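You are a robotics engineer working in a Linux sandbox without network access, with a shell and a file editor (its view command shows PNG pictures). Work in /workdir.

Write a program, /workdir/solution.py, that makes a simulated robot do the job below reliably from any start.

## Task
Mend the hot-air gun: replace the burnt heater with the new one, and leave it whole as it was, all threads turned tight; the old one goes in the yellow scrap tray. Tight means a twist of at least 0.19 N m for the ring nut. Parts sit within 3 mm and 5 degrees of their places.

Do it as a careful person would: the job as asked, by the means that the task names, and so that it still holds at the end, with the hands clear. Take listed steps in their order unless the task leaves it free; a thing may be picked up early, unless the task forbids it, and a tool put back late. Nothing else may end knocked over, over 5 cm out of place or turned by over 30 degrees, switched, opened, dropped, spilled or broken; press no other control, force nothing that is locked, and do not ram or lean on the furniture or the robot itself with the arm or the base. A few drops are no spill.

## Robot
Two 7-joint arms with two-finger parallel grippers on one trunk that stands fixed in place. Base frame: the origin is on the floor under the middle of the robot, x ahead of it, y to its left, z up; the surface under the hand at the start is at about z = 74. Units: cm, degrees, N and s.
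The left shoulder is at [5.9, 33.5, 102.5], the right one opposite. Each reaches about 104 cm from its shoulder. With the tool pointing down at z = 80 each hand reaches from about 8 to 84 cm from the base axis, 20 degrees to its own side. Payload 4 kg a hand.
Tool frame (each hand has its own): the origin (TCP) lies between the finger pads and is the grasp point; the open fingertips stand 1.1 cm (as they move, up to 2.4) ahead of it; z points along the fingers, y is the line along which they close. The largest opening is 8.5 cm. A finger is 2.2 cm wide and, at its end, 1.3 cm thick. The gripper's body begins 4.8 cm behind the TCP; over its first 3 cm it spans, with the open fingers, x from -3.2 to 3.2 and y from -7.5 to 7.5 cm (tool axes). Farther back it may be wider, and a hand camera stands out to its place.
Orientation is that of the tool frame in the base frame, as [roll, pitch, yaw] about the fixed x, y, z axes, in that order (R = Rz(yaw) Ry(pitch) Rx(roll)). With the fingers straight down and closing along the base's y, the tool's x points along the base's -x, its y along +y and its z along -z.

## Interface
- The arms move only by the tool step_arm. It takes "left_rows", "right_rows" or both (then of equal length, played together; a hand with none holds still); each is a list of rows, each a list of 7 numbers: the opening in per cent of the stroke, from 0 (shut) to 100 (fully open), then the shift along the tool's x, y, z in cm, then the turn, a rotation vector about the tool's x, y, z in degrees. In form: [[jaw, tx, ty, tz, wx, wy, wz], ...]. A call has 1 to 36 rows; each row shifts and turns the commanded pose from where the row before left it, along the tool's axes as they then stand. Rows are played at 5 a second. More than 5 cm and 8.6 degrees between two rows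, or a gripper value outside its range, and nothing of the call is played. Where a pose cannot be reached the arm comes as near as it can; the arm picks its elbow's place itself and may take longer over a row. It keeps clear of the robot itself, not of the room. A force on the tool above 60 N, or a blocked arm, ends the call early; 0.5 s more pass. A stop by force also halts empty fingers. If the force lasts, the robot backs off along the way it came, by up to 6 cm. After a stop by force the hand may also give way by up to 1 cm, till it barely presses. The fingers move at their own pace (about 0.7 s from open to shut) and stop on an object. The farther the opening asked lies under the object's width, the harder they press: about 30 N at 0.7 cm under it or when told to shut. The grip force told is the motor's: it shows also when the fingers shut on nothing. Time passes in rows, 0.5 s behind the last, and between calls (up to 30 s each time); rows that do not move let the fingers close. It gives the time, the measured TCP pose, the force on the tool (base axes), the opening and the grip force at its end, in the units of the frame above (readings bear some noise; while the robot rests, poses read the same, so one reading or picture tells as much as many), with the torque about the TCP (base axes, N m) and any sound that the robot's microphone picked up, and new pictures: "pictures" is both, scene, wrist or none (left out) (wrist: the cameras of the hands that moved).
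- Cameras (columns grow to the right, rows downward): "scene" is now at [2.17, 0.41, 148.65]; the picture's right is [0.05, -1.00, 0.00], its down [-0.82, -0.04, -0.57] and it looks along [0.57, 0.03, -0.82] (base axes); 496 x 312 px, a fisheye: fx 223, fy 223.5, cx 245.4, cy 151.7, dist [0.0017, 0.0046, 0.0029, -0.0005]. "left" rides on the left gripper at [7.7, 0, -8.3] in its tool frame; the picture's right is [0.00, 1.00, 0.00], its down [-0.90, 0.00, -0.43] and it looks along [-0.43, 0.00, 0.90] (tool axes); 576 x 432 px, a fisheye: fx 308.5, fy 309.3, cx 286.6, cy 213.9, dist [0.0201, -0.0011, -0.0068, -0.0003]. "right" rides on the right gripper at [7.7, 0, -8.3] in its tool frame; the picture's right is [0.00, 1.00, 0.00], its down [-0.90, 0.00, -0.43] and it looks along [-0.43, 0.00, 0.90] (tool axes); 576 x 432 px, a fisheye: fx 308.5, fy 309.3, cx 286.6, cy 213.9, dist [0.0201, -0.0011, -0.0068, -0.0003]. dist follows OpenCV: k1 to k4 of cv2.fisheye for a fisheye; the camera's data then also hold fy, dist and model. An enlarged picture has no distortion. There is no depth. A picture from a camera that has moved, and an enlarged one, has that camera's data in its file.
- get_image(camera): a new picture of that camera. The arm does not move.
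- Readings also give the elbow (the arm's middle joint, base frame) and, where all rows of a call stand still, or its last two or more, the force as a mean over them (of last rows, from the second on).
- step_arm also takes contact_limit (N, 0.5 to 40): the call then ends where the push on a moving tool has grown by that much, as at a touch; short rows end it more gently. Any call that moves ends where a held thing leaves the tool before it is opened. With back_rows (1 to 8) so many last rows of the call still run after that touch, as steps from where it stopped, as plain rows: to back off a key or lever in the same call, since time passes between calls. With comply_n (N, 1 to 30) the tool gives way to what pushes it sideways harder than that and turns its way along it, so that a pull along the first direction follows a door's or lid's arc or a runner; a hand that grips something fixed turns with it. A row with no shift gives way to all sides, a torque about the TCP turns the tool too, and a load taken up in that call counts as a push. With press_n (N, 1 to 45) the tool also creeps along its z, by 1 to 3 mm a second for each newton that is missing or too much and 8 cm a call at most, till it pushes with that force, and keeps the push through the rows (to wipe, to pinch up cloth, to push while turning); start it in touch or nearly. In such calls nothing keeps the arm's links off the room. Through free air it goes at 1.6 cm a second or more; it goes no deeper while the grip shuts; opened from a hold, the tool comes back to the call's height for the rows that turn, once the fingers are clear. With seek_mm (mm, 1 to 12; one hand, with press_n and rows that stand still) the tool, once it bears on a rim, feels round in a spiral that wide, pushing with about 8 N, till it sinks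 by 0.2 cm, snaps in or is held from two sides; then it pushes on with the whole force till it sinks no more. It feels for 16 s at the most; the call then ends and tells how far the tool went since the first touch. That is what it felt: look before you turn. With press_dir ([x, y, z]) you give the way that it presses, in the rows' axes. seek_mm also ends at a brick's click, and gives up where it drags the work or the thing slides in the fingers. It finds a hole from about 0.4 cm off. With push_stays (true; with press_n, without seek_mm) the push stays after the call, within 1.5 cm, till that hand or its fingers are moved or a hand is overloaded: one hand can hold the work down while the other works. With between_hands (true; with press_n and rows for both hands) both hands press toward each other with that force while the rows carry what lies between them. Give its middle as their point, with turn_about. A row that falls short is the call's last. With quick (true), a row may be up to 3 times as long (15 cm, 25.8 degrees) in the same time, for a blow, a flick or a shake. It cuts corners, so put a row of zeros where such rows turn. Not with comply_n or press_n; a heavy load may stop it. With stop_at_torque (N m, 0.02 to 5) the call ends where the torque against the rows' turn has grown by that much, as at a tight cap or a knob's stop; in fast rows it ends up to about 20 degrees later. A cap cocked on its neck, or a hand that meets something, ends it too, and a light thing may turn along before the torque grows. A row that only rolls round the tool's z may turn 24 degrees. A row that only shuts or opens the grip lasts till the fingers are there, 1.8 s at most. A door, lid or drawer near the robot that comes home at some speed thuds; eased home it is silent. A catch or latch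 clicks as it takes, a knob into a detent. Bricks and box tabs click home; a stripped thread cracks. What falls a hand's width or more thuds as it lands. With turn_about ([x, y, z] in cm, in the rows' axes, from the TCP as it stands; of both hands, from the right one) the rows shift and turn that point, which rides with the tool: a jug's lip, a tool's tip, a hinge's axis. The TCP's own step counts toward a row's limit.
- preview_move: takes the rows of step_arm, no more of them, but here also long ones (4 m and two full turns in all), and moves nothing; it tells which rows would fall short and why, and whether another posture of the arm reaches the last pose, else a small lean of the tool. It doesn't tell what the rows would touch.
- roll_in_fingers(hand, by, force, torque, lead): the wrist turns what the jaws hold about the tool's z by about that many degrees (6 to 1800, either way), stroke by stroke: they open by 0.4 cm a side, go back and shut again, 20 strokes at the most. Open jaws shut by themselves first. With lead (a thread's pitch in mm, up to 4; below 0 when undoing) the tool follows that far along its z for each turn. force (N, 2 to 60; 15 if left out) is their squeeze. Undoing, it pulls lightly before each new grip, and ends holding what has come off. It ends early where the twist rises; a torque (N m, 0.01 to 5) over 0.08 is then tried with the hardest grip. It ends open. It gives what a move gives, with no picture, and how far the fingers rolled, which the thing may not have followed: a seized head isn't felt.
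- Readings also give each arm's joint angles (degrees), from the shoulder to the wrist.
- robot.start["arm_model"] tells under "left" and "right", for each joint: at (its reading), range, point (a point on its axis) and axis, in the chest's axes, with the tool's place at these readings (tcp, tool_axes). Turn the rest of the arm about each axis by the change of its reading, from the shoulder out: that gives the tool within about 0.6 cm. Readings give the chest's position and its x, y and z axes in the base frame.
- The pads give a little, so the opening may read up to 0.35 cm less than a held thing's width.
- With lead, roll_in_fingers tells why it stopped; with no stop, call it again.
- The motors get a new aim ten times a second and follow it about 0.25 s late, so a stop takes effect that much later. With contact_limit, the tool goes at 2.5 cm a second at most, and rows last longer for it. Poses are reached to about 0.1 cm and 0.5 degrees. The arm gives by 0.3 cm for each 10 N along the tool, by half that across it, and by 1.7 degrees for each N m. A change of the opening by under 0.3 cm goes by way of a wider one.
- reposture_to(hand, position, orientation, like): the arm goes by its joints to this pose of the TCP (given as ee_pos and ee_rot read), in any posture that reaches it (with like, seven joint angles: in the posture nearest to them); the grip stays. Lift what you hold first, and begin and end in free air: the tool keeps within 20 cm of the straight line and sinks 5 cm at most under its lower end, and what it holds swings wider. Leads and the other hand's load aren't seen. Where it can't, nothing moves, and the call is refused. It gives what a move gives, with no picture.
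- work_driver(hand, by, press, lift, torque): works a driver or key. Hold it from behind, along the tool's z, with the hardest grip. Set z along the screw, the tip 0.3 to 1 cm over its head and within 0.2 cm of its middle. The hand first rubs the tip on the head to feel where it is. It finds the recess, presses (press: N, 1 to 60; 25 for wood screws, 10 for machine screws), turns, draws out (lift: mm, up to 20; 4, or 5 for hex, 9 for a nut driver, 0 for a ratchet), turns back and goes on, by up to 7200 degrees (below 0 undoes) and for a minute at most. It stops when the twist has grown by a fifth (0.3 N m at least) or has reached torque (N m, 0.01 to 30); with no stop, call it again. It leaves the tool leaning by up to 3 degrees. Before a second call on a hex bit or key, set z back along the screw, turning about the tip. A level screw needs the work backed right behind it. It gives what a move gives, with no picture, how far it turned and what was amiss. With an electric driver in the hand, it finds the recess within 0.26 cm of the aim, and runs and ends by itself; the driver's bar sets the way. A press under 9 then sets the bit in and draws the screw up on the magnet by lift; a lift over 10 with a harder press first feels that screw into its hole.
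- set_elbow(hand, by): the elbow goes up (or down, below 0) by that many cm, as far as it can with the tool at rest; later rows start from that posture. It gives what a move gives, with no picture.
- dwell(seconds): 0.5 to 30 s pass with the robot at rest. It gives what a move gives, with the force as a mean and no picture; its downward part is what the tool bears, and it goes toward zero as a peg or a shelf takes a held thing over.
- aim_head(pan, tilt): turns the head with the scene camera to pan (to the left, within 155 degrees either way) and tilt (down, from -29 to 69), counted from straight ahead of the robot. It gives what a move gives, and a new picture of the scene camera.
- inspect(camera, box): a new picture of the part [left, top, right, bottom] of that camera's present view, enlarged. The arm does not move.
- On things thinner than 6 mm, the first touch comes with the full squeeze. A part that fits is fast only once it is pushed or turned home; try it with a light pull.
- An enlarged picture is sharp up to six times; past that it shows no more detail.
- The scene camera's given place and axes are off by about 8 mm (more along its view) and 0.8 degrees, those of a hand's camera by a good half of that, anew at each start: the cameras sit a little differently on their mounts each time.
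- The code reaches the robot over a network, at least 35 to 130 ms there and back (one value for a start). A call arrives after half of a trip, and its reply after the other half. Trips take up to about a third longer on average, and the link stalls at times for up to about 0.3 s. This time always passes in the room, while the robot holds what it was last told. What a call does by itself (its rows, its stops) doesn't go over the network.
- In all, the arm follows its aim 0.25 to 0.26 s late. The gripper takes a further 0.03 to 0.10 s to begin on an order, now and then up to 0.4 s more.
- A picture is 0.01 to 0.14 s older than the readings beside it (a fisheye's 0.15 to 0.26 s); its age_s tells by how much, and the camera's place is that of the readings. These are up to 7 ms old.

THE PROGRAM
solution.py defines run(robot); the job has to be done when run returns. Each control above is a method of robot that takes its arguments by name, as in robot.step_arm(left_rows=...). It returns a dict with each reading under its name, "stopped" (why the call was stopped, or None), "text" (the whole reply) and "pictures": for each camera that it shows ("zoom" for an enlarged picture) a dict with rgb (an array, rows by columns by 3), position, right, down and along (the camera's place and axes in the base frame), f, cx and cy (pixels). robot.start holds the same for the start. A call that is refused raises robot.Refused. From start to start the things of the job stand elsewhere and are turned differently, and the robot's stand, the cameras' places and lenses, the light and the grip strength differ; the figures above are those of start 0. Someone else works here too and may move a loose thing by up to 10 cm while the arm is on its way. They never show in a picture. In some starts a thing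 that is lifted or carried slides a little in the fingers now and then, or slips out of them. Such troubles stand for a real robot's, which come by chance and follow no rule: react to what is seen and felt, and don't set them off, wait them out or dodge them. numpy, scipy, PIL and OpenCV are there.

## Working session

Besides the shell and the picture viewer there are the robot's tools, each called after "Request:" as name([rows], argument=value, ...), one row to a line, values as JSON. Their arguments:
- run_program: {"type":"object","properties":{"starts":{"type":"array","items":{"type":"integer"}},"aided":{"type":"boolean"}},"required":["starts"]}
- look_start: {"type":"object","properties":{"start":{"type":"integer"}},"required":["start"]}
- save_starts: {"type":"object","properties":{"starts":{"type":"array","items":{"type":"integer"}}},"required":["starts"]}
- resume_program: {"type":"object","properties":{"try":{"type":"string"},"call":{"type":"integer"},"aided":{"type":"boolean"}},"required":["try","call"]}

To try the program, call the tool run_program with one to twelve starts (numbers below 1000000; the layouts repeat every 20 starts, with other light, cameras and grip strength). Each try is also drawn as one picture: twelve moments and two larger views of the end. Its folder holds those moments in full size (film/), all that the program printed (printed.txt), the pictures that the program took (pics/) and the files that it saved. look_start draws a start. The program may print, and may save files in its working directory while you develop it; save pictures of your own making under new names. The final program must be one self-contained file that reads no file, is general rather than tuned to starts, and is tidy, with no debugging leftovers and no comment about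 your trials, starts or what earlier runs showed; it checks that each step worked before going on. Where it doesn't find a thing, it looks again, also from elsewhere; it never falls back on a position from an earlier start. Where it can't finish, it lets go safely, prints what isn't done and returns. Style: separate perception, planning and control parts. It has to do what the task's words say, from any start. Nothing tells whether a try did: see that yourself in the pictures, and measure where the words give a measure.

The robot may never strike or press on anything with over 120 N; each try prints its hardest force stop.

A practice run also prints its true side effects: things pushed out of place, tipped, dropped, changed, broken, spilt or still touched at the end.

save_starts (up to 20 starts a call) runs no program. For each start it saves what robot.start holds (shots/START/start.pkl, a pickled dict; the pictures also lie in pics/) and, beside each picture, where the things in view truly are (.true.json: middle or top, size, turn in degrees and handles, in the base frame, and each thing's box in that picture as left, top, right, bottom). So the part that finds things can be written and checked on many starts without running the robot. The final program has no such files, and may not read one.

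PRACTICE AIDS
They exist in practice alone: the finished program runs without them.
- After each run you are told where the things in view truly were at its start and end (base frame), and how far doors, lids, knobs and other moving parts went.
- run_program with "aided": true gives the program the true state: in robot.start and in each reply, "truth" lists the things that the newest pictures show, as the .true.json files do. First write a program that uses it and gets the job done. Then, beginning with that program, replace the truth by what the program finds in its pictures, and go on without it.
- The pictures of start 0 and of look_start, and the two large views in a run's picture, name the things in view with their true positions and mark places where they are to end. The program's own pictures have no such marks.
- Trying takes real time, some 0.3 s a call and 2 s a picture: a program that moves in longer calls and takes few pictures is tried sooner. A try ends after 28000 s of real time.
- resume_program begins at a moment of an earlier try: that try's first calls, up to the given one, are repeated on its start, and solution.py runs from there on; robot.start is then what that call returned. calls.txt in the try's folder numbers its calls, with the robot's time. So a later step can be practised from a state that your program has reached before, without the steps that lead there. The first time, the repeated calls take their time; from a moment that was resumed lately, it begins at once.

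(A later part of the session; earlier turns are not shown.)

Request:
run_program(starts=[17,37,57,59,58,60,46,47,48,53,54,55])

```text
start 17: the program ran to its end; ended at 416 s after 230 calls; force stops 0; side effects: none; picture: runs/024_start17/film.png
truly, at the start (base frame, cm): new heater middle [50.3, 14.5, 79.2], turned -90.0 degrees; steel barrel middle [58.3, 2.5, 92.4], turned -90.0 degrees; air nozzle middle [58.3, 2.5, 97.0], turned -90.0 degrees; ring nut middle [58.3, 2.5, 89.0], turned -90.0 degrees; scrap yellow top [45.8, 6.8, 75.3], turned -14.0 degrees; yellow scrap tray middle [45.8, 6.8, 76.1], turned -14.0 degrees; hot-air gun handle middle [58.3, 2.5, 82.0], turned -90.0 degrees
truly, at the end (base frame, cm): new heater middle [67.2, 16.0, 78.8], turned -82.0 degrees; mica hood middle [58.1, 16.0, 78.0], turned -83.0 degrees; steel barrel middle [65.7, 10.0, 78.7], turned -90.0 degrees; air nozzle middle [65.7, 10.0, 83.3], turned -90.0 degrees; ring nut middle [65.8, 10.0, 76.2], turned 30.0 degrees; burnt heater middle [45.8, 6.9, 76.2], turned -102.0 degrees; scrap yellow top [45.8, 6.8, 75.3], turned -14.0 degrees; hot-air gun handle middle [58.3, 2.5, 82.0], turned -90.0 degrees; hot-air gun board middle [57.3, 2.5, 76.5], turned -90.0 degrees; yellow scrap tray middle [45.8, 6.8, 76.1], turned -14.0 degrees; hot-air gun leaflet middle [87.9, 29.0, 87.3], turned -77.0 degrees
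Stopped: the new heater doesn't go into its place. Not done: fit the new heater; put the mica hood back; put the barrel back; turn the ring nut tight.

start 37: the program ran to its end; ended at 390 s after 230 calls; force stops 0; side effects: none; picture: runs/024_start37/film.png
truly, at the start (base frame, cm): new heater middle [50.3, 14.5, 79.2], turned -90.0 degrees; steel barrel middle [58.3, 2.5, 92.4], turned -90.0 degrees; air nozzle middle [58.3, 2.5, 97.0], turned -90.0 degrees; ring nut middle [58.3, 2.5, 89.0], turned -90.0 degrees; scrap yellow top [45.8, 6.8, 75.3], turned -14.0 degrees; hot-air gun handle middle [58.3, 2.5, 82.0], turned -90.0 degrees; yellow scrap tray middle [45.8, 6.8, 76.1], turned -14.0 degrees; hot-air gun board middle [57.3, 2.5, 76.5], turned -90.0 degrees
truly, at the end (base frame, cm): new heater middle [59.8, 18.7, 78.8], turned -90.0 degrees; mica hood middle [67.3, 14.4, 78.0], turned -86.0 degrees; steel barrel middle [59.7, 12.8, 78.7], turned -84.0 degrees; air nozzle middle [59.7, 12.8, 83.3], turned -84.0 degrees; ring nut middle [59.7, 12.7, 76.2], turned 36.0 degrees; burnt heater middle [45.8, 6.3, 76.1], turned 77.0 degrees; scrap yellow top [45.8, 6.8, 75.3], turned -14.0 degrees; hot-air gun handle middle [58.3, 2.5, 82.0], turned -90.0 degrees; hot-air gun board middle [57.3, 2.5, 76.5], turned -90.0 degrees; yellow scrap tray middle [45.8, 6.8, 76.1], turned -14.0 degrees; hot-air gun leaflet middle [87.8, 29.0, 87.3], turned -77.0 degrees
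Stopped: the new heater doesn't go into its place. Not done: fit the new heater; put the mica hood back; put the barrel back; turn the ring nut tight.

start 57: the program ran to its end; ended at 394 s after 229 calls; force stops 0; side effects: none; picture: runs/024_start57/film.png
truly, at the start (base frame, cm): new heater middle [50.3, 14.5, 79.2], turned -90.0 degrees; steel barrel middle [58.3, 2.5, 92.4], turned -90.0 degrees; air nozzle middle [58.3, 2.5, 97.0], turned -90.0 degrees; ring nut middle [58.3, 2.5, 89.0], turned -90.0 degrees; scrap yellow top [45.8, 6.8, 75.3], turned -14.0 degrees; hot-air gun handle middle [58.3, 2.5, 82.0], turned -90.0 degrees; yellow scrap tray middle [45.8, 6.8, 76.1], turned -14.0 degrees; hot-air gun board middle [57.3, 2.5, 76.5], turned -90.0 degrees
truly, at the end (base frame, cm): new heater middle [67.4, 15.8, 78.8], turned -89.0 degrees; mica hood middle [58.3, 15.9, 78.0], turned -87.0 degrees; steel barrel middle [65.8, 9.9, 78.7], turned -88.0 degrees; air nozzle middle [65.8, 9.9, 83.3], turned -88.0 degrees; ring nut middle [65.8, 9.8, 76.2], turned 32.0 degrees; burnt heater middle [45.7, 6.7, 76.2], turned -103.0 degrees; scrap yellow top [45.8, 6.8, 75.3], turned -14.0 degrees; hot-air gun handle middle [58.3, 2.5, 82.0], turned -90.0 degrees; yellow scrap tray middle [45.8, 6.8, 76.1], turned -14.0 degrees; hot-air gun board middle [57.3, 2.5, 76.5], turned -90.0 degrees
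Stopped: the new heater doesn't go into its place. Not done: fit the new heater; put the mica hood back; put the barrel back; turn the ring nut tight.
The hand isn't clear of the bench: the arm was stopped on its way.

start 59: the program ran to its end; ended at 438 s after 234 calls; force stops 0; side effects: none; picture: runs/024_start59/film.png
truly, at the start (base frame, cm): new heater middle [50.3, 14.5, 79.2], turned -90.0 degrees; steel barrel middle [58.3, 2.5, 92.4], turned -90.0 degrees; air nozzle middle [58.3, 2.5, 97.0], turned -90.0 degrees; ring nut middle [58.3, 2.5, 89.0], turned -90.0 degrees; scrap yellow top [61.9, 12.4, 75.3], turned -8.0 degrees; hot-air gun handle middle [58.3, 2.5, 82.0], turned -90.0 degrees; yellow scrap tray middle [61.9, 12.4, 76.1], turned -8.0 degrees
truly, at the end (base frame, cm): new heater middle [46.3, 2.4, 78.8], turned -90.0 degrees; mica hood middle [68.9, -15.7, 78.0], turned -85.0 degrees; steel barrel middle [59.9, 26.4, 77.8], turned -88.0 degrees; air nozzle middle [59.9, 26.4, 82.4], turned -88.0 degrees; ring nut middle [59.9, 26.4, 75.3], turned 26.0 degrees; burnt heater middle [61.8, 11.9, 76.1], turned 82.0 degrees; scrap yellow top [61.9, 12.4, 75.3], turned -8.0 degrees; hot-air gun handle middle [58.3, 2.5, 82.0], turned -89.0 degrees; yellow scrap tray middle [61.9, 12.4, 76.1], turned -8.0 degrees; hot-air gun board middle [57.3, 2.5, 76.5], turned -90.0 degrees; hot-air gun leaflet middle [89.8, 22.3, 87.3], turned -94.0 degrees
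Stopped: the new heater doesn't go into its place. Not done: fit the new heater; put the mica hood back; put the barrel back; turn the ring nut tight.

start 58: the program ran to its end; ended at 404 s after 238 calls; force stops 0; side effects: none; picture: runs/024_start58/film.png
truly, at the start (base frame, cm): new heater middle [40.3, 9.5, 79.2], turned -90.0 degrees; steel barrel middle [48.3, -2.5, 92.4], turned -90.0 degrees; air nozzle middle [48.3, -2.5, 97.0], turned -90.0 degrees; ring nut middle [48.3, -2.5, 89.0], turned -90.0 degrees; scrap yellow top [49.7, 9.1, 75.3], turned -178.0 degrees; hot-air gun handle middle [48.3, -2.5, 82.0], turned -90.0 degrees; yellow scrap tray middle [49.7, 9.1, 76.1], turned -178.0 degrees
truly, at the end (base frame, cm): new heater middle [39.4, 1.8, 78.8], turned -101.0 degrees; mica hood middle [57.4, 21.3, 77.1], turned -88.0 degrees; steel barrel middle [49.9, 21.4, 77.8], turned -88.0 degrees; air nozzle middle [49.9, 21.4, 82.4], turned -88.0 degrees; ring nut middle [49.9, 21.3, 75.3], turned 6.0 degrees; burnt heater middle [49.7, 9.1, 76.2], turned 93.0 degrees; scrap yellow top [49.7, 9.1, 75.3], turned -178.0 degrees; hot-air gun handle middle [48.3, -2.5, 82.0], turned -90.0 degrees; yellow scrap tray middle [49.7, 9.1, 76.1], turned -178.0 degrees; hot-air gun board middle [47.3, -2.5, 76.5], turned -90.0 degrees; hot-air gun leaflet middle [75.8, 18.0, 87.3], turned -97.0 degrees
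Stopped: the new heater doesn't go into its place. Not done: fit the new heater; put the mica hood back; put the barrel back; turn the ring nut tight.

start 60: the program ran to its end; ended at 380 s after 230 calls; force stops 0; side effects: none; picture: runs/024_start60/film.png
truly, at the start (base frame, cm): new heater middle [45.3, 9.5, 79.2], turned -90.0 degrees; steel barrel middle [53.3, -2.5, 92.4], turned -90.0 degrees; air nozzle middle [53.3, -2.5, 97.0], turned -90.0 degrees; ring nut middle [53.3, -2.5, 89.0], turned -90.0 degrees; scrap yellow top [40.4, -0.2, 75.3], turned -38.0 degrees; hot-air gun handle middle [53.3, -2.5, 82.0], turned -90.0 degrees; yellow scrap tray middle [40.4, -0.2, 76.1], turned -38.0 degrees; hot-air gun board middle [52.3, -2.5, 76.5], turned -90.0 degrees
truly, at the end (base frame, cm): new heater middle [62.6, 10.8, 78.8], turned -90.0 degrees; mica hood middle [54.9, 9.4, 78.0], turned -85.0 degrees; steel barrel middle [61.0, 4.8, 78.7], turned -89.0 degrees; air nozzle middle [61.0, 4.8, 83.3], turned -89.0 degrees; ring nut middle [60.9, 4.9, 76.2], turned 31.0 degrees; burnt heater middle [42.5, -0.2, 76.2], turned -141.0 degrees; scrap yellow top [40.4, -0.2, 75.3], turned -38.0 degrees; hot-air gun handle middle [53.3, -2.5, 82.0], turned -90.0 degrees; hot-air gun board middle [52.3, -2.5, 76.5], turned -90.0 degrees; yellow scrap tray middle [40.4, -0.2, 76.1], turned -38.0 degrees; hot-air gun leaflet middle [82.0, 16.4, 87.3], turned -83.0 degrees
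Stopped: the new heater doesn't go into its place. Not done: fit the new heater; put the mica hood back; put the barrel back; turn the ring nut tight.

start 46: the program ran to its end; ended at 393 s after 230 calls; force stops 0; side effects: none; picture: runs/024_start46/film.png
truly, at the start (base frame, cm): new heater middle [50.3, 14.5, 79.2], turned -90.0 degrees; steel barrel middle [58.3, 2.5, 92.4], turned -90.0 degrees; air nozzle middle [58.3, 2.5, 97.0], turned -90.0 degrees; ring nut middle [58.3, 2.5, 89.0], turned -90.0 degrees; scrap yellow top [43.6, 6.9, 75.3], turned 22.0 degrees; hot-air gun handle middle [58.3, 2.5, 82.0], turned -90.0 degrees; yellow scrap tray middle [43.6, 6.9, 76.1], turned 22.0 degrees
truly, at the end (base frame, cm): new heater middle [65.8, 16.0, 78.8], turned -90.0 degrees; mica hood middle [58.1, 15.8, 78.0], turned -84.0 degrees; steel barrel middle [65.6, 10.0, 78.7], turned -89.0 degrees; air nozzle middle [65.6, 10.0, 83.3], turned -89.0 degrees; ring nut middle [65.7, 10.0, 76.2], turned 33.0 degrees; burnt heater middle [41.3, 8.5, 75.9], turned -85.0 degrees; scrap yellow top [43.5, 6.9, 75.3], turned 23.0 degrees; hot-air gun handle middle [58.3, 2.5, 82.0], turned -90.0 degrees; hot-air gun board middle [57.3, 2.5, 76.5], turned -90.0 degrees; yellow scrap tray middle [43.4, 6.9, 76.1], turned 23.0 degrees
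Stopped: the new heater doesn't go into its place. Not done: fit the new heater; put the mica hood back; put the barrel back; turn the ring nut tight.

start 47: the program ran to its end; ended at 387 s after 230 calls; force stops 0; side effects: none; picture: runs/024_start47/film.png
truly, at the start (base frame, cm): new heater middle [40.3, 14.5, 79.2], turned -90.0 degrees; steel barrel middle [48.3, 2.5, 92.4], turned -90.0 degrees; air nozzle middle [48.3, 2.5, 97.0], turned -90.0 degrees; ring nut middle [48.3, 2.5, 89.0], turned -90.0 degrees; scrap yellow top [56.9, 2.9, 75.3], turned 104.0 degrees; hot-air gun handle middle [48.3, 2.5, 82.0], turned -90.0 degrees; hot-air gun board middle [47.3, 2.5, 76.5], turned -90.0 degrees; yellow scrap tray middle [56.9, 2.9, 76.1], turned 104.0 degrees
truly, at the end (base frame, cm): new heater middle [49.8, 19.1, 78.8], turned -90.0 degrees; mica hood middle [57.3, 16.0, 78.0], turned -86.0 degrees; steel barrel middle [49.8, 13.1, 78.7], turned -89.0 degrees; air nozzle middle [49.8, 13.1, 83.3], turned -89.0 degrees; ring nut middle [49.7, 13.1, 76.2], turned 23.0 degrees; burnt heater middle [56.9, 1.8, 76.2], turned 14.0 degrees; scrap yellow top [56.9, 2.9, 75.3], turned 104.0 degrees; hot-air gun handle middle [48.3, 2.5, 82.0], turned -90.0 degrees; hot-air gun board middle [47.3, 2.5, 76.5], turned -90.0 degrees; yellow scrap tray middle [56.9, 2.9, 76.1], turned 104.0 degrees; hot-air gun leaflet middle [80.7, 24.4, 87.3], turned -88.0 degrees
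Stopped: the new heater doesn't go into its place. Not done: fit the new heater; put the mica hood back; put the barrel back; turn the ring nut tight.

start 48: the program ran to its end; ended at 413 s after 240 calls; force stops 0; side effects: none; picture: runs/024_start48/film.png
truly, at the start (base frame, cm): new heater middle [45.3, 4.5, 79.2], turned -90.0 degrees; steel barrel middle [53.3, -7.5, 92.4], turned -90.0 degrees; air nozzle middle [53.3, -7.5, 97.0], turned -90.0 degrees; ring nut middle [53.3, -7.5, 89.0], turned -90.0 degrees; scrap yellow top [42.5, -5.4, 75.3], turned 80.0 degrees; hot-air gun handle middle [53.3, -7.5, 82.0], turned -90.0 degrees
truly, at the end (base frame, cm): new heater middle [53.4, 16.3, 77.9], turned -90.0 degrees; mica hood middle [57.8, 8.9, 78.0], turned -86.0 degrees; steel barrel middle [54.8, 3.0, 78.7], turned -86.0 degrees; air nozzle middle [54.8, 3.0, 83.3], turned -86.0 degrees; ring nut middle [54.8, 2.9, 76.2], turned 11.0 degrees; burnt heater middle [43.0, -4.2, 76.2], turned -8.0 degrees; scrap yellow top [42.5, -5.4, 75.3], turned 80.0 degrees; hot-air gun handle middle [53.3, -7.5, 82.0], turned -90.0 degrees; hot-air gun board middle [52.3, -7.5, 76.5], turned -90.0 degrees; yellow scrap tray middle [42.5, -5.4, 76.1], turned 80.0 degrees; hot-air gun leaflet middle [77.6, 6.5, 87.3], turned -90.0 degrees
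Stopped: the new heater doesn't go into its place. Not done: fit the new heater; put the mica hood back; put the barrel back; turn the ring nut tight.

start 53: the program ran to its end; ended at 253 s after 117 calls; force stops 0; side effects: none; picture: runs/024_start53/film.png
truly, at the start (base frame, cm): new heater middle [50.3, 14.5, 79.2], turned -90.0 degrees; steel barrel middle [58.3, 2.5, 92.4], turned -90.0 degrees; air nozzle middle [58.3, 2.5, 97.0], turned -90.0 degrees; ring nut middle [58.3, 2.5, 89.0], turned -90.0 degrees; scrap yellow top [47.2, 1.7, 75.3], turned -51.0 degrees
truly, at the end (base frame, cm): new heater middle [50.3, 14.5, 79.2], turned -90.0 degrees; mica hood middle [57.7, 10.0, 76.0], turned -139.0 degrees; steel barrel middle [65.6, 9.9, 78.7], turned -91.0 degrees; air nozzle middle [65.6, 9.9, 83.3], turned -91.0 degrees; ring nut middle [65.6, 9.9, 76.2], turned 29.0 degrees; burnt heater middle [58.3, 2.5, 90.7], turned -93.0 degrees; scrap yellow top [47.2, 1.7, 75.3], turned -51.0 degrees; hot-air gun handle middle [58.3, 2.5, 82.0], turned -89.0 degrees; hot-air gun board middle [57.3, 2.5, 76.5], turned -90.0 degrees; yellow scrap tray middle [47.2, 1.7, 76.1], turned -51.0 degrees; hot-air gun leaflet middle [84.6, 27.4, 87.3], turned -87.0 degrees
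Stopped: the mica hood has left the hand. Not done: take off the mica hood; put the burnt heater in the scrap tray; fit the new heater; put the mica hood back;

start 54: the program ran to its end; ended at 410 s after 236 calls; force stops 0; side effects: none; picture: runs/024_start54/film.png
truly, at the start (base frame, cm): new heater middle [45.3, 4.5, 79.2], turned -90.0 degrees; steel barrel middle [53.3, -7.5, 92.4], turned -90.0 degrees; air nozzle middle [53.3, -7.5, 97.0], turned -90.0 degrees; ring nut middle [53.3, -7.5, 89.0], turned -90.0 degrees; scrap yellow top [62.7, -8.3, 75.3], turned 100.0 degrees; hot-air gun handle middle [53.3, -7.5, 82.0], turned -90.0 degrees
truly, at the end (base frame, cm): new heater middle [56.2, 9.0, 78.8], turned -90.0 degrees; mica hood middle [62.1, 4.5, 78.0], turned -89.0 degrees; steel barrel middle [54.6, 2.9, 78.7], turned -90.0 degrees; air nozzle middle [54.6, 2.9, 83.3], turned -90.0 degrees; ring nut middle [54.6, 3.0, 76.2], turned 30.0 degrees; burnt heater middle [62.8, -10.0, 76.2], turned 15.0 degrees; scrap yellow top [62.7, -8.3, 75.3], turned 100.0 degrees; hot-air gun handle middle [53.3, -7.5, 82.0], turned -90.0 degrees; hot-air gun board middle [52.3, -7.5, 76.5], turned -90.0 degrees; yellow scrap tray middle [62.7, -8.3, 76.1], turned 100.0 degrees; hot-air gun leaflet middle [86.2, 3.7, 87.3], turned -96.0 degrees
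Stopped: the new heater doesn't go into its place. Not done: fit the new heater; put the mica hood back; put the barrel back; turn the ring nut tight.

start 55: the program ran to its end; ended at 375 s after 234 calls; force stops 0; side effects: none; picture: runs/024_start55/film.png
truly, at the start (base frame, cm): new heater middle [40.3, 14.5, 79.2], turned -90.0 degrees; steel barrel middle [48.3, 2.5, 92.4], turned -90.0 degrees; air nozzle middle [48.3, 2.5, 97.0], turned -90.0 degrees; ring nut middle [48.3, 2.5, 89.0], turned -90.0 degrees; scrap yellow top [39.7, -10.3, 75.3], turned -90.0 degrees; hot-air gun handle middle [48.3, 2.5, 82.0], turned -90.0 degrees; yellow scrap tray middle [39.7, -10.3, 76.1], turned -90.0 degrees
truly, at the end (base frame, cm): new heater middle [57.2, 15.9, 78.8], turned -90.0 degrees; mica hood middle [48.2, 16.0, 78.0], turned -86.0 degrees; steel barrel middle [55.7, 9.9, 78.7], turned -88.0 degrees; air nozzle middle [55.7, 9.9, 83.3], turned -88.0 degrees; ring nut middle [55.8, 9.9, 76.2], turned 23.0 degrees; burnt heater middle [39.7, -10.3, 76.2], turned 1.0 degrees; scrap yellow top [39.7, -10.3, 75.3], turned -90.0 degrees; hot-air gun handle middle [48.3, 2.5, 82.0], turned -90.0 degrees; hot-air gun board middle [47.3, 2.5, 76.5], turned -90.0 degrees; yellow scrap tray middle [39.7, -10.3, 76.1], turned -90.0 degrees; hot-air gun leaflet middle [78.1, 28.8, 87.3], turned -97.0 degrees
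Stopped: the new heater doesn't go into its place. Not done: fit the new heater; put the mica hood back; put the barrel back; turn the ring nut tight.
```

```bash
cd /workdir; ls; wc -l src/*; cat build.sh
```

```text
__pycache__
build.sh
dev
m.png
m2.png
pics
runs
shots
solution.py
src
src_v1
src_v2
start0
   96 src/10_geometry.py
  104 src/20_shapes.py
  249 src/30_vision.py
  154 src/35_scene.py
  338 src/40_planning.py
  137 src/50_control.py
  472 src/60_job.py
 1550 total
#!/bin/bash
cd /workdir; if [ "$1" = dev ]; then cat src/*.py dev/hooks.py > solution.py; else cat src/*.py > solution.py; fi; python3 -m py_compile solution.py
```

```bash
cd /workdir; cat src/50_control.py
```

```text
# ======================================================================================
# Control: one hand and the cameras
# ======================================================================================
class Hand:
    """One arm with its gripper. Rows are steps from the commanded pose, so that pose is followed here."""

    def __init__(self, robot, side):
        self.robot, self.side = robot, side
        self.read(robot.start)
        self.aim, self.trust, self.gap = self.pose, 1, min(self.opening, FULL_GAP)

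    def read(self, reply):
        self.reply = reply
        angles = reply[f"{self.side}_ee_rot"]
        self.pose = Pose(reply[f"{self.side}_ee_pos"], Rotation.from_euler("xyz", angles, degrees=True).as_matrix())
        self.force, self.torque = np.array(reply[f"{self.side}_force"]), np.array(reply[f"{self.side}_torque"])
        self.opening, self.elbow = reply[f"{self.side}_opening"], np.array(reply[f"{self.side}_elbow"])

    def rows(self, poses, gaps):
        return [[float(v) for v in (np.clip(100 * gap / FULL_GAP, 0, 100), *a.inward(b.p), *turn_between(a.R, b.R))]
                for a, b, gap in zip([self.aim] + poses, poses, gaps)]

    def play(self, poses, gaps=None, **options):
        """Goes through the poses, a row each. True if it came to the last one."""
        gaps = gaps or [self.gap] * len(poses)
        for first in range(0, len(poses), 36):
            batch = poses[first:first + 36]
            rows = self.rows(batch, gaps[first:])
            self.read(self.robot.step_arm(**{f"{self.side}_rows": rows}, pictures="none", **options))
            self.gap = gaps[first + len(batch) - 1]
            miss = self.pose.p - batch[-1].p
            twist = turn_between(batch[-1].R, self.pose.R)
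            if self.reply["stopped"] or np.linalg.norm(miss) > 0.7 or np.linalg.norm(twist) > 3:
                self.aim, self.trust = self.pose, 1
                return False
            if np.abs(np.array(rows)[:, 1:]).max() > 1e-6:
                self.trust = min(self.trust + 1, 8)
                self.aim = Pose(batch[-1].p + miss / self.trust, batch[-1].R @ turn(twist / self.trust))
        return True

    def move(self, *corners, step=3.0, gap=None, **options):
        """Goes in straight lines by way of the corners, and rests a moment at each."""
        poses = [self.aim]
        for corner in corners:
            if np.linalg.norm(turn_between(poses[-1].R, corner.R)) < 0.3:
                corner = Pose(corner.p, poses[-1].R)
            poses += glide(poses[-1], corner, step)
            poses.append(poses[-1])
        return self.play(poses[1:], [self.gap if gap is None else gap] * (len(poses) - 1), **options)

    def can_follow(self, *corners):
        """Asks the robot whether the whole way is in reach."""
        poses = [self.aim]
        for corner in corners:
            poses += glide(poses[-1], corner, step=12, swing=20)
        rows = self.rows(poses[1:], [self.gap] * len(poses))
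        return "short" not in self.robot.preview_move(**{f"{self.side}_rows": rows})["text"]

    def set_gap(self, gap):
        self.play([self.aim], [gap])

    def raise_elbow(self, least):
        if self.elbow[2] < least:
            try:
                self.read(self.robot.set_elbow(hand=self.side, by=float(least + 8 - self.elbow[2])))
            except self.robot.Refused:
                return
            self.aim, self.trust = self.pose, 1


class Cameras:
    """Takes pictures with the head's camera and with that of the working hand."""

    def __init__(self, robot, hand):
        self.robot, self.hand = robot, hand
        self.lens = robot.start["pictures"][hand.side]
        self.head = robot.start["pictures"]["scene"]
        self.rig = hand.pose.inverse() @ View(self.lens).given
        self.mount, self.head_mount = np.zeros(6), np.zeros(6)

    def tool_at(self, view):
        """Where the tool was when the hand's camera took this picture."""
        return view.given @ self.rig.inverse()

    def from_tool(self, tool):
        """The view, without a picture, of the hand's camera at that pose of the tool."""
        eye = tool @ self.rig
        return View({**self.lens, "position": eye.p, **dict(zip(("right", "down", "along"), eye.R.T))}, self.mount)

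    def wide(self):
        side = self.hand.side
        return View(self.robot.get_image(camera=side)["pictures"][side], self.mount)

    def aim_head(self, pan, tilt):
        self.head = self.robot.aim_head(pan=pan, tilt=tilt)["pictures"]["scene"]

    def enlarged(self, camera, whole, points, margin):
        """A square part of the whole view that holds the points with margin cm round them; None if they don't show."""
        points = np.array(points)
        pixels = whole.project(points)
        if not whole.shows(pixels.mean(0), 10):
            return None
        pads = np.array([[margin * whole.scale(point)] for point in points])
        low, high = (pixels - pads).min(0), (pixels + pads).max(0)
        size = np.array(whole.rgb.shape[1::-1])
        half = np.clip((high - low).max() / 2, size[0] / 12, size[1] / 2 - 1)
        middle = np.clip((low + high) / 2, half, size - half)
        box = [int(v) for v in (*(middle - half), *(middle + half))]
        return self.robot.inspect(camera=camera, box=box)["pictures"]["zoom"]

    def close(self, points, margin):
        picture = self.enlarged(self.hand.side, self.from_tool(self.hand.pose), points, margin)
        return picture and View(picture, self.mount)

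    def close_from_head(self, points, margin):
        picture = self.enlarged("scene", View(self.head, self.head_mount), points, margin)
        return picture and View(picture, self.head_mount)

    def upright(self, shape, foot, reach=1.0, **options):
        """Looks for an upright shape near that place. Gives its sighting if it is there."""
        view = self.close([foot + shape.height * UP, foot + shape.hull[0, 0] * UP], shape.radius + reach + 0.3)
        sighting = view and sight_upright(view, shape, foot, reach, **options)
        return sighting if sighting and sighting.quality > GOOD_FIT else None

    def with_head(self, sighting):
        """The sighting's pose, made exact along the hand camera's line of sight by the head's view from the side."""
        pose, shape = sighting.pose, sighting.shape
        view = self.close_from_head([pose.along(shape.middle)], 7)
        if view is None:
            return pose
        second = Sighting(view, shape, pose, hand=(self.hand.pose, self.hand.opening))
        second.search(lattice((0.5, 0.5, 0), (0.07, 0.07, 1)) @ view.eye.R.T, 0.07)
        prior, spread, axes, pivot = sighting.bounds
        second.refine(np.r_[0.3, 0.3, 0.3, spread[3:]], axes, pivot)
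        return fuse(sighting, second) if second.quality > 0.45 else pose
```

```bash
cd /workdir; cat src/60_job.py
```

```text
# ======================================================================================
# Control: the job
# ======================================================================================
NUT_WIDTH, NUT_GRIP, NUT_GAP = 4.3, 3.5, 5.7
TIGHT_TORQUE = 0.42     # N m; safely over the 0.19 that is asked, far under what the fingers can pass on
DRAGGING_TORQUE = 0.7   # N m; a nut that binds this hard may drag the board along, so the gun is looked for anew
SURVEY = [((-5, 4, 19), 15, 95), ((-3, 8, 19), 90, 85), ((-1, 7, 19), 160, 75),
          ((-3, 12, 17), 95, 75), ((-2, 14, 11.5), 88, 45), ((0, 10, 6.5), 85, 20)]


class Job:
    def __init__(self, robot):
        self.robot = robot
        self.hand, self.idle = Hand(robot, "left"), Hand(robot, "right")
        self.cameras, self.reach = Cameras(robot, self.hand), Reach(robot.start, "left")
        self.bench = None
        self.usual = self.swing = None  # the azimuth that the hand works from, and its range at the nut
        self.nut_home = None            # height of the tight nut over the neck
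        self.ribs = None                # where the handle's ribs show, counted from the neck
        self.part = self.held = None    # what the hand holds, and its pose in tool axes
        self.unturned = None            # the azimuth at which the held part is turned as it was at first
        self.turns = {}                 # part: by how much it stands turned

    # ---------------------------------------------------------------- looking round
    def find_gun(self):
        """The barrel's sighting in the head's camera."""
        level = 75.0
        for pan, tilt in ((0, 55), (-25, 52), (25, 52), (0, 40), (0, 67)):
            self.cameras.aim_head(pan, tilt)
            whole = View(self.cameras.head)
            middle = whole.cast(whole.centre, level + NECK_HEIGHT)
            view = self.cameras.close_from_head([middle], 29)
            for foot in sweep(view, BARREL, middle, 30, count=3):
                close = self.cameras.close_from_head([foot + BARREL.middle * UP], 8)
                sighting = close and sight_upright(close, BARREL, foot, 0.8, depth=2.4)
                if sighting and sighting.quality > GOOD_FIT:
                    return sighting
        raise Failure("the gun is nowhere to be seen")

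    def survey(self):
        """Looks at the bench from all round, which also tells how the cameras really sit."""
        hand, cameras = self.hand, self.cameras
        self.idle.move(Pose([32, -28, 123], FINGERS_DOWN))
        from_head = self.find_gun()
        neck = from_head.pose.p
        sightings, overviews = [], []
        for index, (offset, azimuth, dip) in enumerate(SURVEY):
            hand.move(Pose(neck + offset, attitude(azimuth, dip)))
            if index == 3:
                continue
            if index in (0, 2):
                overviews.append(cameras.wide().picture)
            sighting = cameras.upright(BARREL, neck, 1.8 if sightings else 3.2, depth=2.4, step=0.12)
            if sighting:
                sightings.append(sighting)
                neck = np.mean([s.pose.p for s in sightings], 0)
        if len(sightings) < 3:
            raise Failure("the hand's camera doesn't see the gun clearly")
        cameras.mount, neck = calibrate(sightings, neck, 10)
        cameras.head_mount, _ = calibrate([from_head], neck, 0.001)
        bench = self.bench = Bench(neck)
        bench.places = {part: Pose(neck + part.seat * UP) for part in (BARREL_SET, MICA_HOOD, OLD_ELEMENT)}
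        self.nut_home, self.ribs = self.nut_height(), self.see_ribs() - neck
        self.map_bench([View(picture, cameras.mount) for picture in overviews])
        self.usual = plan_usual_azimuth(bench, self.reach)
        self.swing = plan_swing(bench, self.reach)

    def map_bench(self, views):
        """Finds the leaflet, the mat, the tray and the new heater in these two wide views, or else in further ones."""
        bench = self.bench
        bench.leaflet = find_leaflet(views[1], bench.centre) or find_leaflet(views[0], bench.centre)
        bench.mat = find_mat(views, bench.centre)
        if bench.mat is None:
            bench.mat = find_mat(list(self.overviews()), bench.centre)
        if bench.mat is None:
            raise Failure("the mat is nowhere to be seen")
        bench.spots = plan_spots(bench, views)
        self.find_tray(views)
        level = bench.centre + RACK_HEIGHT * UP
        feet = [foot for view in views for foot in sweep(view, SEATED_HEATER, level, 30, count=1)]
        if len(feet) == 2 and np.linalg.norm(feet[0] - feet[1]) < 1:
            bench.places[NEW_ELEMENT] = Pose(np.mean(feet, 0))
        else:
            self.find_standing(NEW_ELEMENT, level)
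        bench.rack = bench.places[NEW_ELEMENT].p

    def overviews(self):
        """Wide pictures of the bench from high up, one viewpoint after the other."""
        for offset, azimuth, dip in (((-2, 9, 20), 88, 75), ((-5, 4, 20), 15, 95), ((-1, 7, 20), 160, 75)):
            self.travel(Pose(self.bench.neck + offset, attitude(azimuth, dip)))
            yield self.cameras.wide()

    def find_tray(self, views=()):
        def best_of(views):
            sightings = [find_tray(view, self.bench.centre) for view in views]
            return max((s for s in sightings if s), key=lambda s: s.quality, default=None)

        best = best_of(views)
        later = self.overviews()
        while not best or best.quality < 0.6:
            view = next(later, None)
            if view is None:
                raise Failure("the scrap tray is nowhere to be seen")
            best = best_of([view])
        self.bench.tray = Pose(best.pose.p, turn([0, 0, bearing(best.pose.R[:, 0])]))

    def find_standing(self, part, centre):
        """Searches the bench for the part, standing with its foot about level with centre."""
        for view in self.overviews():
            for foot in sweep(view, part.standing, centre, 30, count=3):
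                sighting = self.cameras.upright(part.standing, foot, 0.8, depth=1.2)
                if sighting and sighting.quality > 0.7:
                    return self.bench.note(part, sighting.pose.p)
        raise Failure(f"the {part.name} is nowhere to be seen")

    def settle(self, sighting):
        """The sighting's pose; over the gun, where parts have to meet, the head's camera has a say."""
        near = np.linalg.norm((sighting.pose.p - self.bench.neck) * FLAT) < 4
        return self.cameras.with_head(sighting) if near else sighting.pose

    def locate(self, shape, foot, reach, **options):
        """The foot of the upright shape near that place, or None if it isn't there."""
        sighting = self.cameras.upright(shape, foot, reach, **options)
        return sighting and self.settle(sighting)

    def see_ribs(self):
        """Where the head's camera sees the handle's ribs."""
        expected = self.bench.neck - RIBS_DEPTH * UP
        for margin in (14, 20, 28):
            seen = find_ribs(self.cameras.close_from_head([expected], margin), expected)
            if seen is not None:
                return seen
        raise Failure("the gun's handle is nowhere to be seen")

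    def watch_gun(self):
        """Follows the gun if it has been pushed since the hand's camera last saw it."""
        neck = self.see_ribs() - self.ribs
        if np.linalg.norm(neck - self.bench.neck) > 0.7:
            self.bench.move_gun(neck)

    def nut_height(self):
        """Height of the nut's lower edge over the neck's top."""
        neck = self.bench.neck
        view = self.cameras.close([neck + 1.5 * UP, neck - UP], 3.5)
        sighting = Sighting(view, NUT, Pose(neck - 0.8 * UP))
        sighting.search(lattice((0.15, 0.15, 1.0), (0.05, 0.05, 0.05)), 0.05)
        sighting.refine([0.1, 0.1, 1, 0.3, 0.3, 1], prior=Pose(neck))
        return sighting.pose.p[2] - neck[2]

    def feel_hold(self):
        """Makes sure that the fingers still have the part between them."""
        if self.part and self.hand.reply["stopped"]:
            self.hand.set_gap(self.hand.gap)
        if self.part and abs(self.hand.opening - self.part.width) > 0.5:
            part, self.part = self.part, None
            raise Dropped(f"the {part.name} has left the hand")

    def check_hold(self):
        """Looks how the part sits in the fingers now."""
        part, pose = self.part, self.hand.pose @ self.held
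        view = self.cameras.close([pose.along(part.shape.height), pose.p], part.shape.radius + 1.2)
        tool = self.cameras.tool_at(view)
        sighting = sight_held(view, tool, part, self.held)
        if sighting.quality > 0.45:
            self.held = tool.inverse() @ self.settle(sighting)

    # ---------------------------------------------------------------- moving
    def move(self, *corners, **options):
        arrived = self.hand.move(*corners, **options)
        self.feel_hold()
        return arrived

    def route(self, goal, gap=None):
        load = self.part and self.part.balls(self.held)
        gap = self.part.width if self.part else max(self.hand.gap, gap or 0)
        return plan_route(self.bench, self.reach, self.hand.aim, goal, gap, load)

    def travel(self, goal, gap=None):
        if not self.move(*self.route(goal, gap), gap=gap):
            raise Failure("the arm was stopped on its way")
        self.hand.raise_elbow(self.bench.level + 22)

    def lower(self, goal, force=3.0):
        """Goes down to the goal and a little farther, till it touches. Gives how far over the goal that was."""
        self.move(goal.shifted(-0.6 * UP), step=0.4, contact_limit=force)
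        return self.hand.pose.p[2] - goal.p[2]

    def lift(self, height):
        self.move(self.hand.aim.shifted(height * UP), step=1.0)
        self.check_hold()

    def let_go(self, gap):
        part, self.part = self.part, None
        self.bench.places[part] = Pose((self.hand.pose @ self.held).p)
        self.hand.set_gap(gap)

    def let_stand(self):
        """Lets go of the upright part and draws the hand back. Gives the foot at which the part is seen then."""
        part = self.part
        self.let_go(working_gap(part))
        self.move(backed(self.hand.aim), step=1.5)
        seen = self.locate(part.standing, self.bench.places[part].p, 1.5, depth=1.2)
        if not seen:
            raise Dropped(f"the {part.name} doesn't stand where it was put")
        self.bench.note(part, seen.p)
        return seen.p

    # ---------------------------------------------------------------- handling parts
    def face(self, part, gap, wanted, blocked=()):
        """Brings the open hand before an upright part and looks exactly where that stands. Gives the hand's azimuth."""
        bench = self.bench
        for _ in range(5):
            foot = bench.places[part].p
            azimuth = plan_azimuth(bench, self.reach, part, foot, wanted, blocked)
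            self.travel(backed(side_grasp(part, foot, azimuth)), gap)
            seen = self.locate(part.standing, foot, 1.5)
            if not seen:
                self.find_standing(part, bench.centre * FLAT + foot[2] * UP)
                continue
            bench.note(part, seen.p)
            if np.linalg.norm(seen.p - foot) < 0.8:
                return azimuth
        raise Failure(f"the {part.name} isn't seen clearly")

    def take(self, part, shallow=0.0):
        """Grips an upright part from the side."""
        hand, bench = self.hand, self.bench
        turned, blocked = self.turns.get(part, 0), []
        for _ in range(5):
            azimuth = self.face(part, working_gap(part), self.usual + turned, blocked)
            grasp = backed(side_grasp(part, bench.places[part].p, azimuth), shallow)
            if self.move(grasp, step=0.5, contact_limit=4):
                hand.set_gap(part.width - 0.8)
                if abs(hand.opening - part.width) < 0.4:
                    self.part, self.held = part, hand.pose.inverse() @ bench.places.pop(part)
                    self.held.p[1], self.unturned = 0, azimuth - turned
                    return
                hand.set_gap(working_gap(part))
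            elif hand.reply["stopped"]:
                blocked.append(azimuth)
            self.move(backed(grasp))
        raise Failure(f"the {part.name} could not be gripped")

    def park(self):
        """Stands the held part on a free spot."""
        part, tried = self.part, []
        for _ in range(4):
            spot, azimuth = plan_parking(self.bench, self.reach, part, self.usual, tried)
            hover = (part.skirt + 1.8) * UP
            self.travel(placing(self.held, spot + hover, azimuth))
            self.check_hold()
            goal = placing(self.held, spot, azimuth)
            self.move(goal.shifted(hover))
            if abs(self.lower(goal)) < 0.45:
                self.turns[part] = azimuth - self.unturned
                self.let_stand()
                return
            tried.append(spot)
            self.lift(3)
        raise Failure(f"the {part.name} could not be set down")

    def fit(self):
        """Slides the held part down into or over what is on top of the gun. True if it sits there then."""
        part, hand, bench = self.part, self.hand, self.bench
        hover = (part.engage + part.skirt + 1.0) * UP
        azimuth = plan_azimuth(bench, self.reach, part, bench.neck + part.seat * UP, self.unturned)
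        self.turns[part] = azimuth - self.unturned
        self.travel(placing(self.held, bench.neck + part.seat * UP + hover, azimuth))
        for attempt in range(10):
            self.check_hold()
            self.watch_gun()
            home = bench.neck + part.seat * UP
            trial = 0.0 if attempt < 2 else 0.12 + 0.1 * (attempt > 5)
            goal = placing(self.held, home + trial * towards(90 * attempt + 45 * (attempt > 5)), azimuth)
            self.move(goal.shifted(hover), step=0.5)
            left = self.lower(goal)
            if 0.25 < left < part.engage - 0.7:
                left = self.lower(Pose(hand.aim.p * FLAT + goal.p[2] * UP, hand.aim.R), force=6.0)
            if left < 0.25 and hand.reply["stopped"]:
                return abs(self.let_stand()[2] - home[2]) < 0.3
            self.move(Pose(hand.aim.p * FLAT + (goal.p + hover)[2] * UP, hand.aim.R), step=1.0)
        raise Failure(f"the {part.name} doesn't go into its place")

    def discard(self):
        """Lays the held part down in the scrap tray."""
        part, hand, bench = self.part, self.hand, self.bench
        for _ in range(5):
            goals = plan_laying(bench, self.reach, part, self.held)
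            goal = next((g for g in goals if hand.can_follow(*self.route(g.shifted(12 * UP)), g)), None)
            if goal is None:
                raise Failure("the hand can't get into the scrap tray")
            self.travel(goal.shifted(12 * UP))
            tray, held = bench.tray, self.held
            self.check_hold()
            self.find_tray([self.cameras.wide()])
            skew = (bearing(bench.tray.R[:, 0]) - bearing(tray.R[:, 0]) + 90) % 180 - 90
            slid = np.linalg.norm(self.held.along(part.shape.middle) - held.along(part.shape.middle))
            if np.linalg.norm((bench.tray.p - tray.p) * FLAT) > 0.6 or abs(skew) > 5 or slid > 0.5:
                continue
            goal = goal.shifted((bench.tray.p - tray.p) * FLAT)
            self.move(goal.shifted(3.5 * UP), step=1.5, contact_limit=5)
            if self.lower(goal.shifted(-0.6 * UP), force=2.0) < 1.2:
                self.let_go(part.width + LAYING_PLAY)
                del bench.places[part]
                self.move(hand.aim.shifted(14 * UP), step=1.5)
                if not tray_is_filled(self.cameras.wide(), bench.tray):
                    raise Dropped(f"the {part.name} isn't in the tray")
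                return
            self.move(goal.shifted(12 * UP))
        raise Failure(f"the {part.name} could not be laid in the tray")

    # ---------------------------------------------------------------- the ring nut
    def at_nut(self, azimuth):
        return Pose(self.bench.neck + 0.65 * UP, attitude(azimuth, SIDE_DIP))

    def go_to_nut(self):
        for _ in range(3):
            self.face(BARREL_SET, NUT_GAP, self.usual)
            self.travel(backed(self.at_nut(self.usual)))
            if self.move(self.at_nut(self.usual), step=0.5, contact_limit=5):
                return
            self.move(backed(self.hand.aim), step=1.5)
        raise Failure("something is in the way at the nut")

    def leave_nut(self):
        self.hand.set_gap(NUT_GAP)
        self.move(self.at_nut(self.usual))
        self.move(backed(self.hand.aim, 8), step=1.5)

    def regrip_nut(self, azimuth):
        """Opens, swings to the azimuth and grips the nut."""
        hand = self.hand
        for _ in range(3):
            poses = [hand.aim] + glide(hand.aim, self.at_nut(azimuth), swing=8.5)
            hand.play(poses + poses[-1:], [NUT_GAP] * len(poses) + [NUT_GRIP])
            if abs(hand.opening - NUT_WIDTH) < 0.5:
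                return
            self.leave_nut()
            self.go_to_nut()
        raise Failure("the nut is not between the fingers")

    def undo_nut(self, angle):
        hand, (low, high) = self.hand, self.swing
        self.go_to_nut()
        for _ in range(int(np.ceil(angle / (high - low)))):
            self.regrip_nut(low)
            hand.play(glide(hand.aim, self.at_nut(high), swing=8.5))
            if hand.torque[2] < -DRAGGING_TORQUE:
                self.leave_nut()
                self.go_to_nut()
        self.leave_nut()

    def do_up_nut(self):
        """Turns the nut on till it holds against the twist that counts as tight."""
        hand, (low, high) = self.hand, self.swing
        self.go_to_nut()
        for _ in range(int(2 * 360 * NUT_TRAVEL / THREAD_PITCH / (high - low))):
            self.regrip_nut(high)
            if hand.play(glide(hand.aim, self.at_nut(low), swing=8.5), stop_at_torque=0.2):
                continue
            for azimuth in np.arange(attitude_angles(hand.aim.R)[0], low, -2.5)[1:]:
                hand.play([self.at_nut(azimuth)])
                if hand.torque[2] > TIGHT_TORQUE:
                    self.leave_nut()
                    return
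                if hand.torque[2] < 0.08:
                    break
        raise Failure("the nut doesn't come tight")

    # ---------------------------------------------------------------- the steps
    def barrel_is_free(self):
        """Lifts the held barrel a little and looks whether the handle stays behind."""
        before = self.see_ribs()
        self.move(self.hand.aim.shifted(1.2 * UP), step=0.4)
        return np.linalg.norm(self.see_ribs() - before) < 0.5

    def raise_barrel(self, height):
        """Lifts the barrel, and wiggles it as long as the mica hood is wedged in it. True if the hood is down then."""
        neck, stage = self.bench.neck, self.hand.aim.shifted(height * UP)
        for poses in [glide(self.hand.aim, stage, 0.8) + [stage]] + 4 * list(plan_wiggles(stage)):
            self.hand.play(poses)
            self.feel_hold()
            if hood_is_down(self.cameras.close_from_head([neck], 5), neck):
                return True
        return False

    def remove_barrel(self):
        for angle in (360 * NUT_TRAVEL / THREAD_PITCH + 90, 200, 200, 200, 200):
            self.undo_nut(angle)
            self.take(BARREL_SET)
            seated = self.hand.aim
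            if self.barrel_is_free() and self.raise_barrel(3.2) and self.raise_barrel(4.0):
                self.lift(0.6)
                return self.park()
            self.lower(seated)
            self.let_stand()
        raise Failure("the barrel doesn't come off")

    def remove_hood(self):
        self.take(MICA_HOOD)
        self.lift(MICA_HOOD.engage + 1.2)
        self.park()

    def remove_heater(self):
        self.take(OLD_ELEMENT, SHALLOW)
        self.lift(SOCKET_DEPTH + 1.5)
        self.discard()
        self.travel(backed(side_grasp(NEW_ELEMENT, self.bench.neck - SOCKET_DEPTH * UP, self.usual)))
        self.watch_gun()
        seen = self.locate(NECK, self.bench.neck, 0.6)
        if seen:
            self.bench.move_gun(seen.p)

    def install(self, part):
        for attempt in range(3):
            self.take(part)
            self.lift(part.engage + part.skirt + 1.0 if attempt else 3)
            if self.fit():
                return
        raise Failure(f"the {part.name} doesn't sit in its place")

    def tighten(self):
        for _ in range(3):
            self.do_up_nut()
            self.travel(Pose(self.bench.neck + SURVEY[-1][0], attitude(*SURVEY[-1][1:])))
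            if self.nut_height() < self.nut_home + 0.25:
                return
            self.undo_nut(360)
        raise Failure("the nut binds before it is home")

    def withdraw(self):
        """Sets down what the hand still holds, and takes the hand clear of the bench."""
        hand = self.hand
        if self.part:
            with contextlib.suppress(Failure):
                self.park()
        if self.part:
            hand.move(hand.aim.shifted(-30 * UP), step=0.5, contact_limit=3)
            self.let_go(working_gap(self.part))
        if hand.gap == NUT_GRIP:
            hand.set_gap(NUT_GAP)
        if self.bench:
            self.move(backed(hand.aim, 5), step=1.5)
            self.travel(Pose(self.bench.neck + (-3, 18, 22), attitude(85, 50)))

    def steps(self):
        return [("look over the bench", self.survey),
                ("take off the ring nut and the barrel", self.remove_barrel),
                ("take off the mica hood", self.remove_hood),
                ("put the burnt heater in the scrap tray", self.remove_heater),
                ("fit the new heater", lambda: self.install(NEW_ELEMENT)),
                ("put the mica hood back", lambda: self.install(MICA_HOOD)),
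                ("put the barrel back", lambda: self.install(BARREL_SET)),
                ("turn the ring nut tight", self.tighten)]


def run(robot):
    job = Job(robot)
    steps = job.steps()
    try:
        while steps:
            steps[0][1]()
            del steps[0]
        print("The gun is mended.")
    except Exception as failure:
        print(f"Stopped: {failure}. Not done: {'; '.join(name for name, _ in steps)}.")
    try:
        job.withdraw()
    except Exception as failure:
        print(f"The hand isn't clear of the bench: {failure}.")
```

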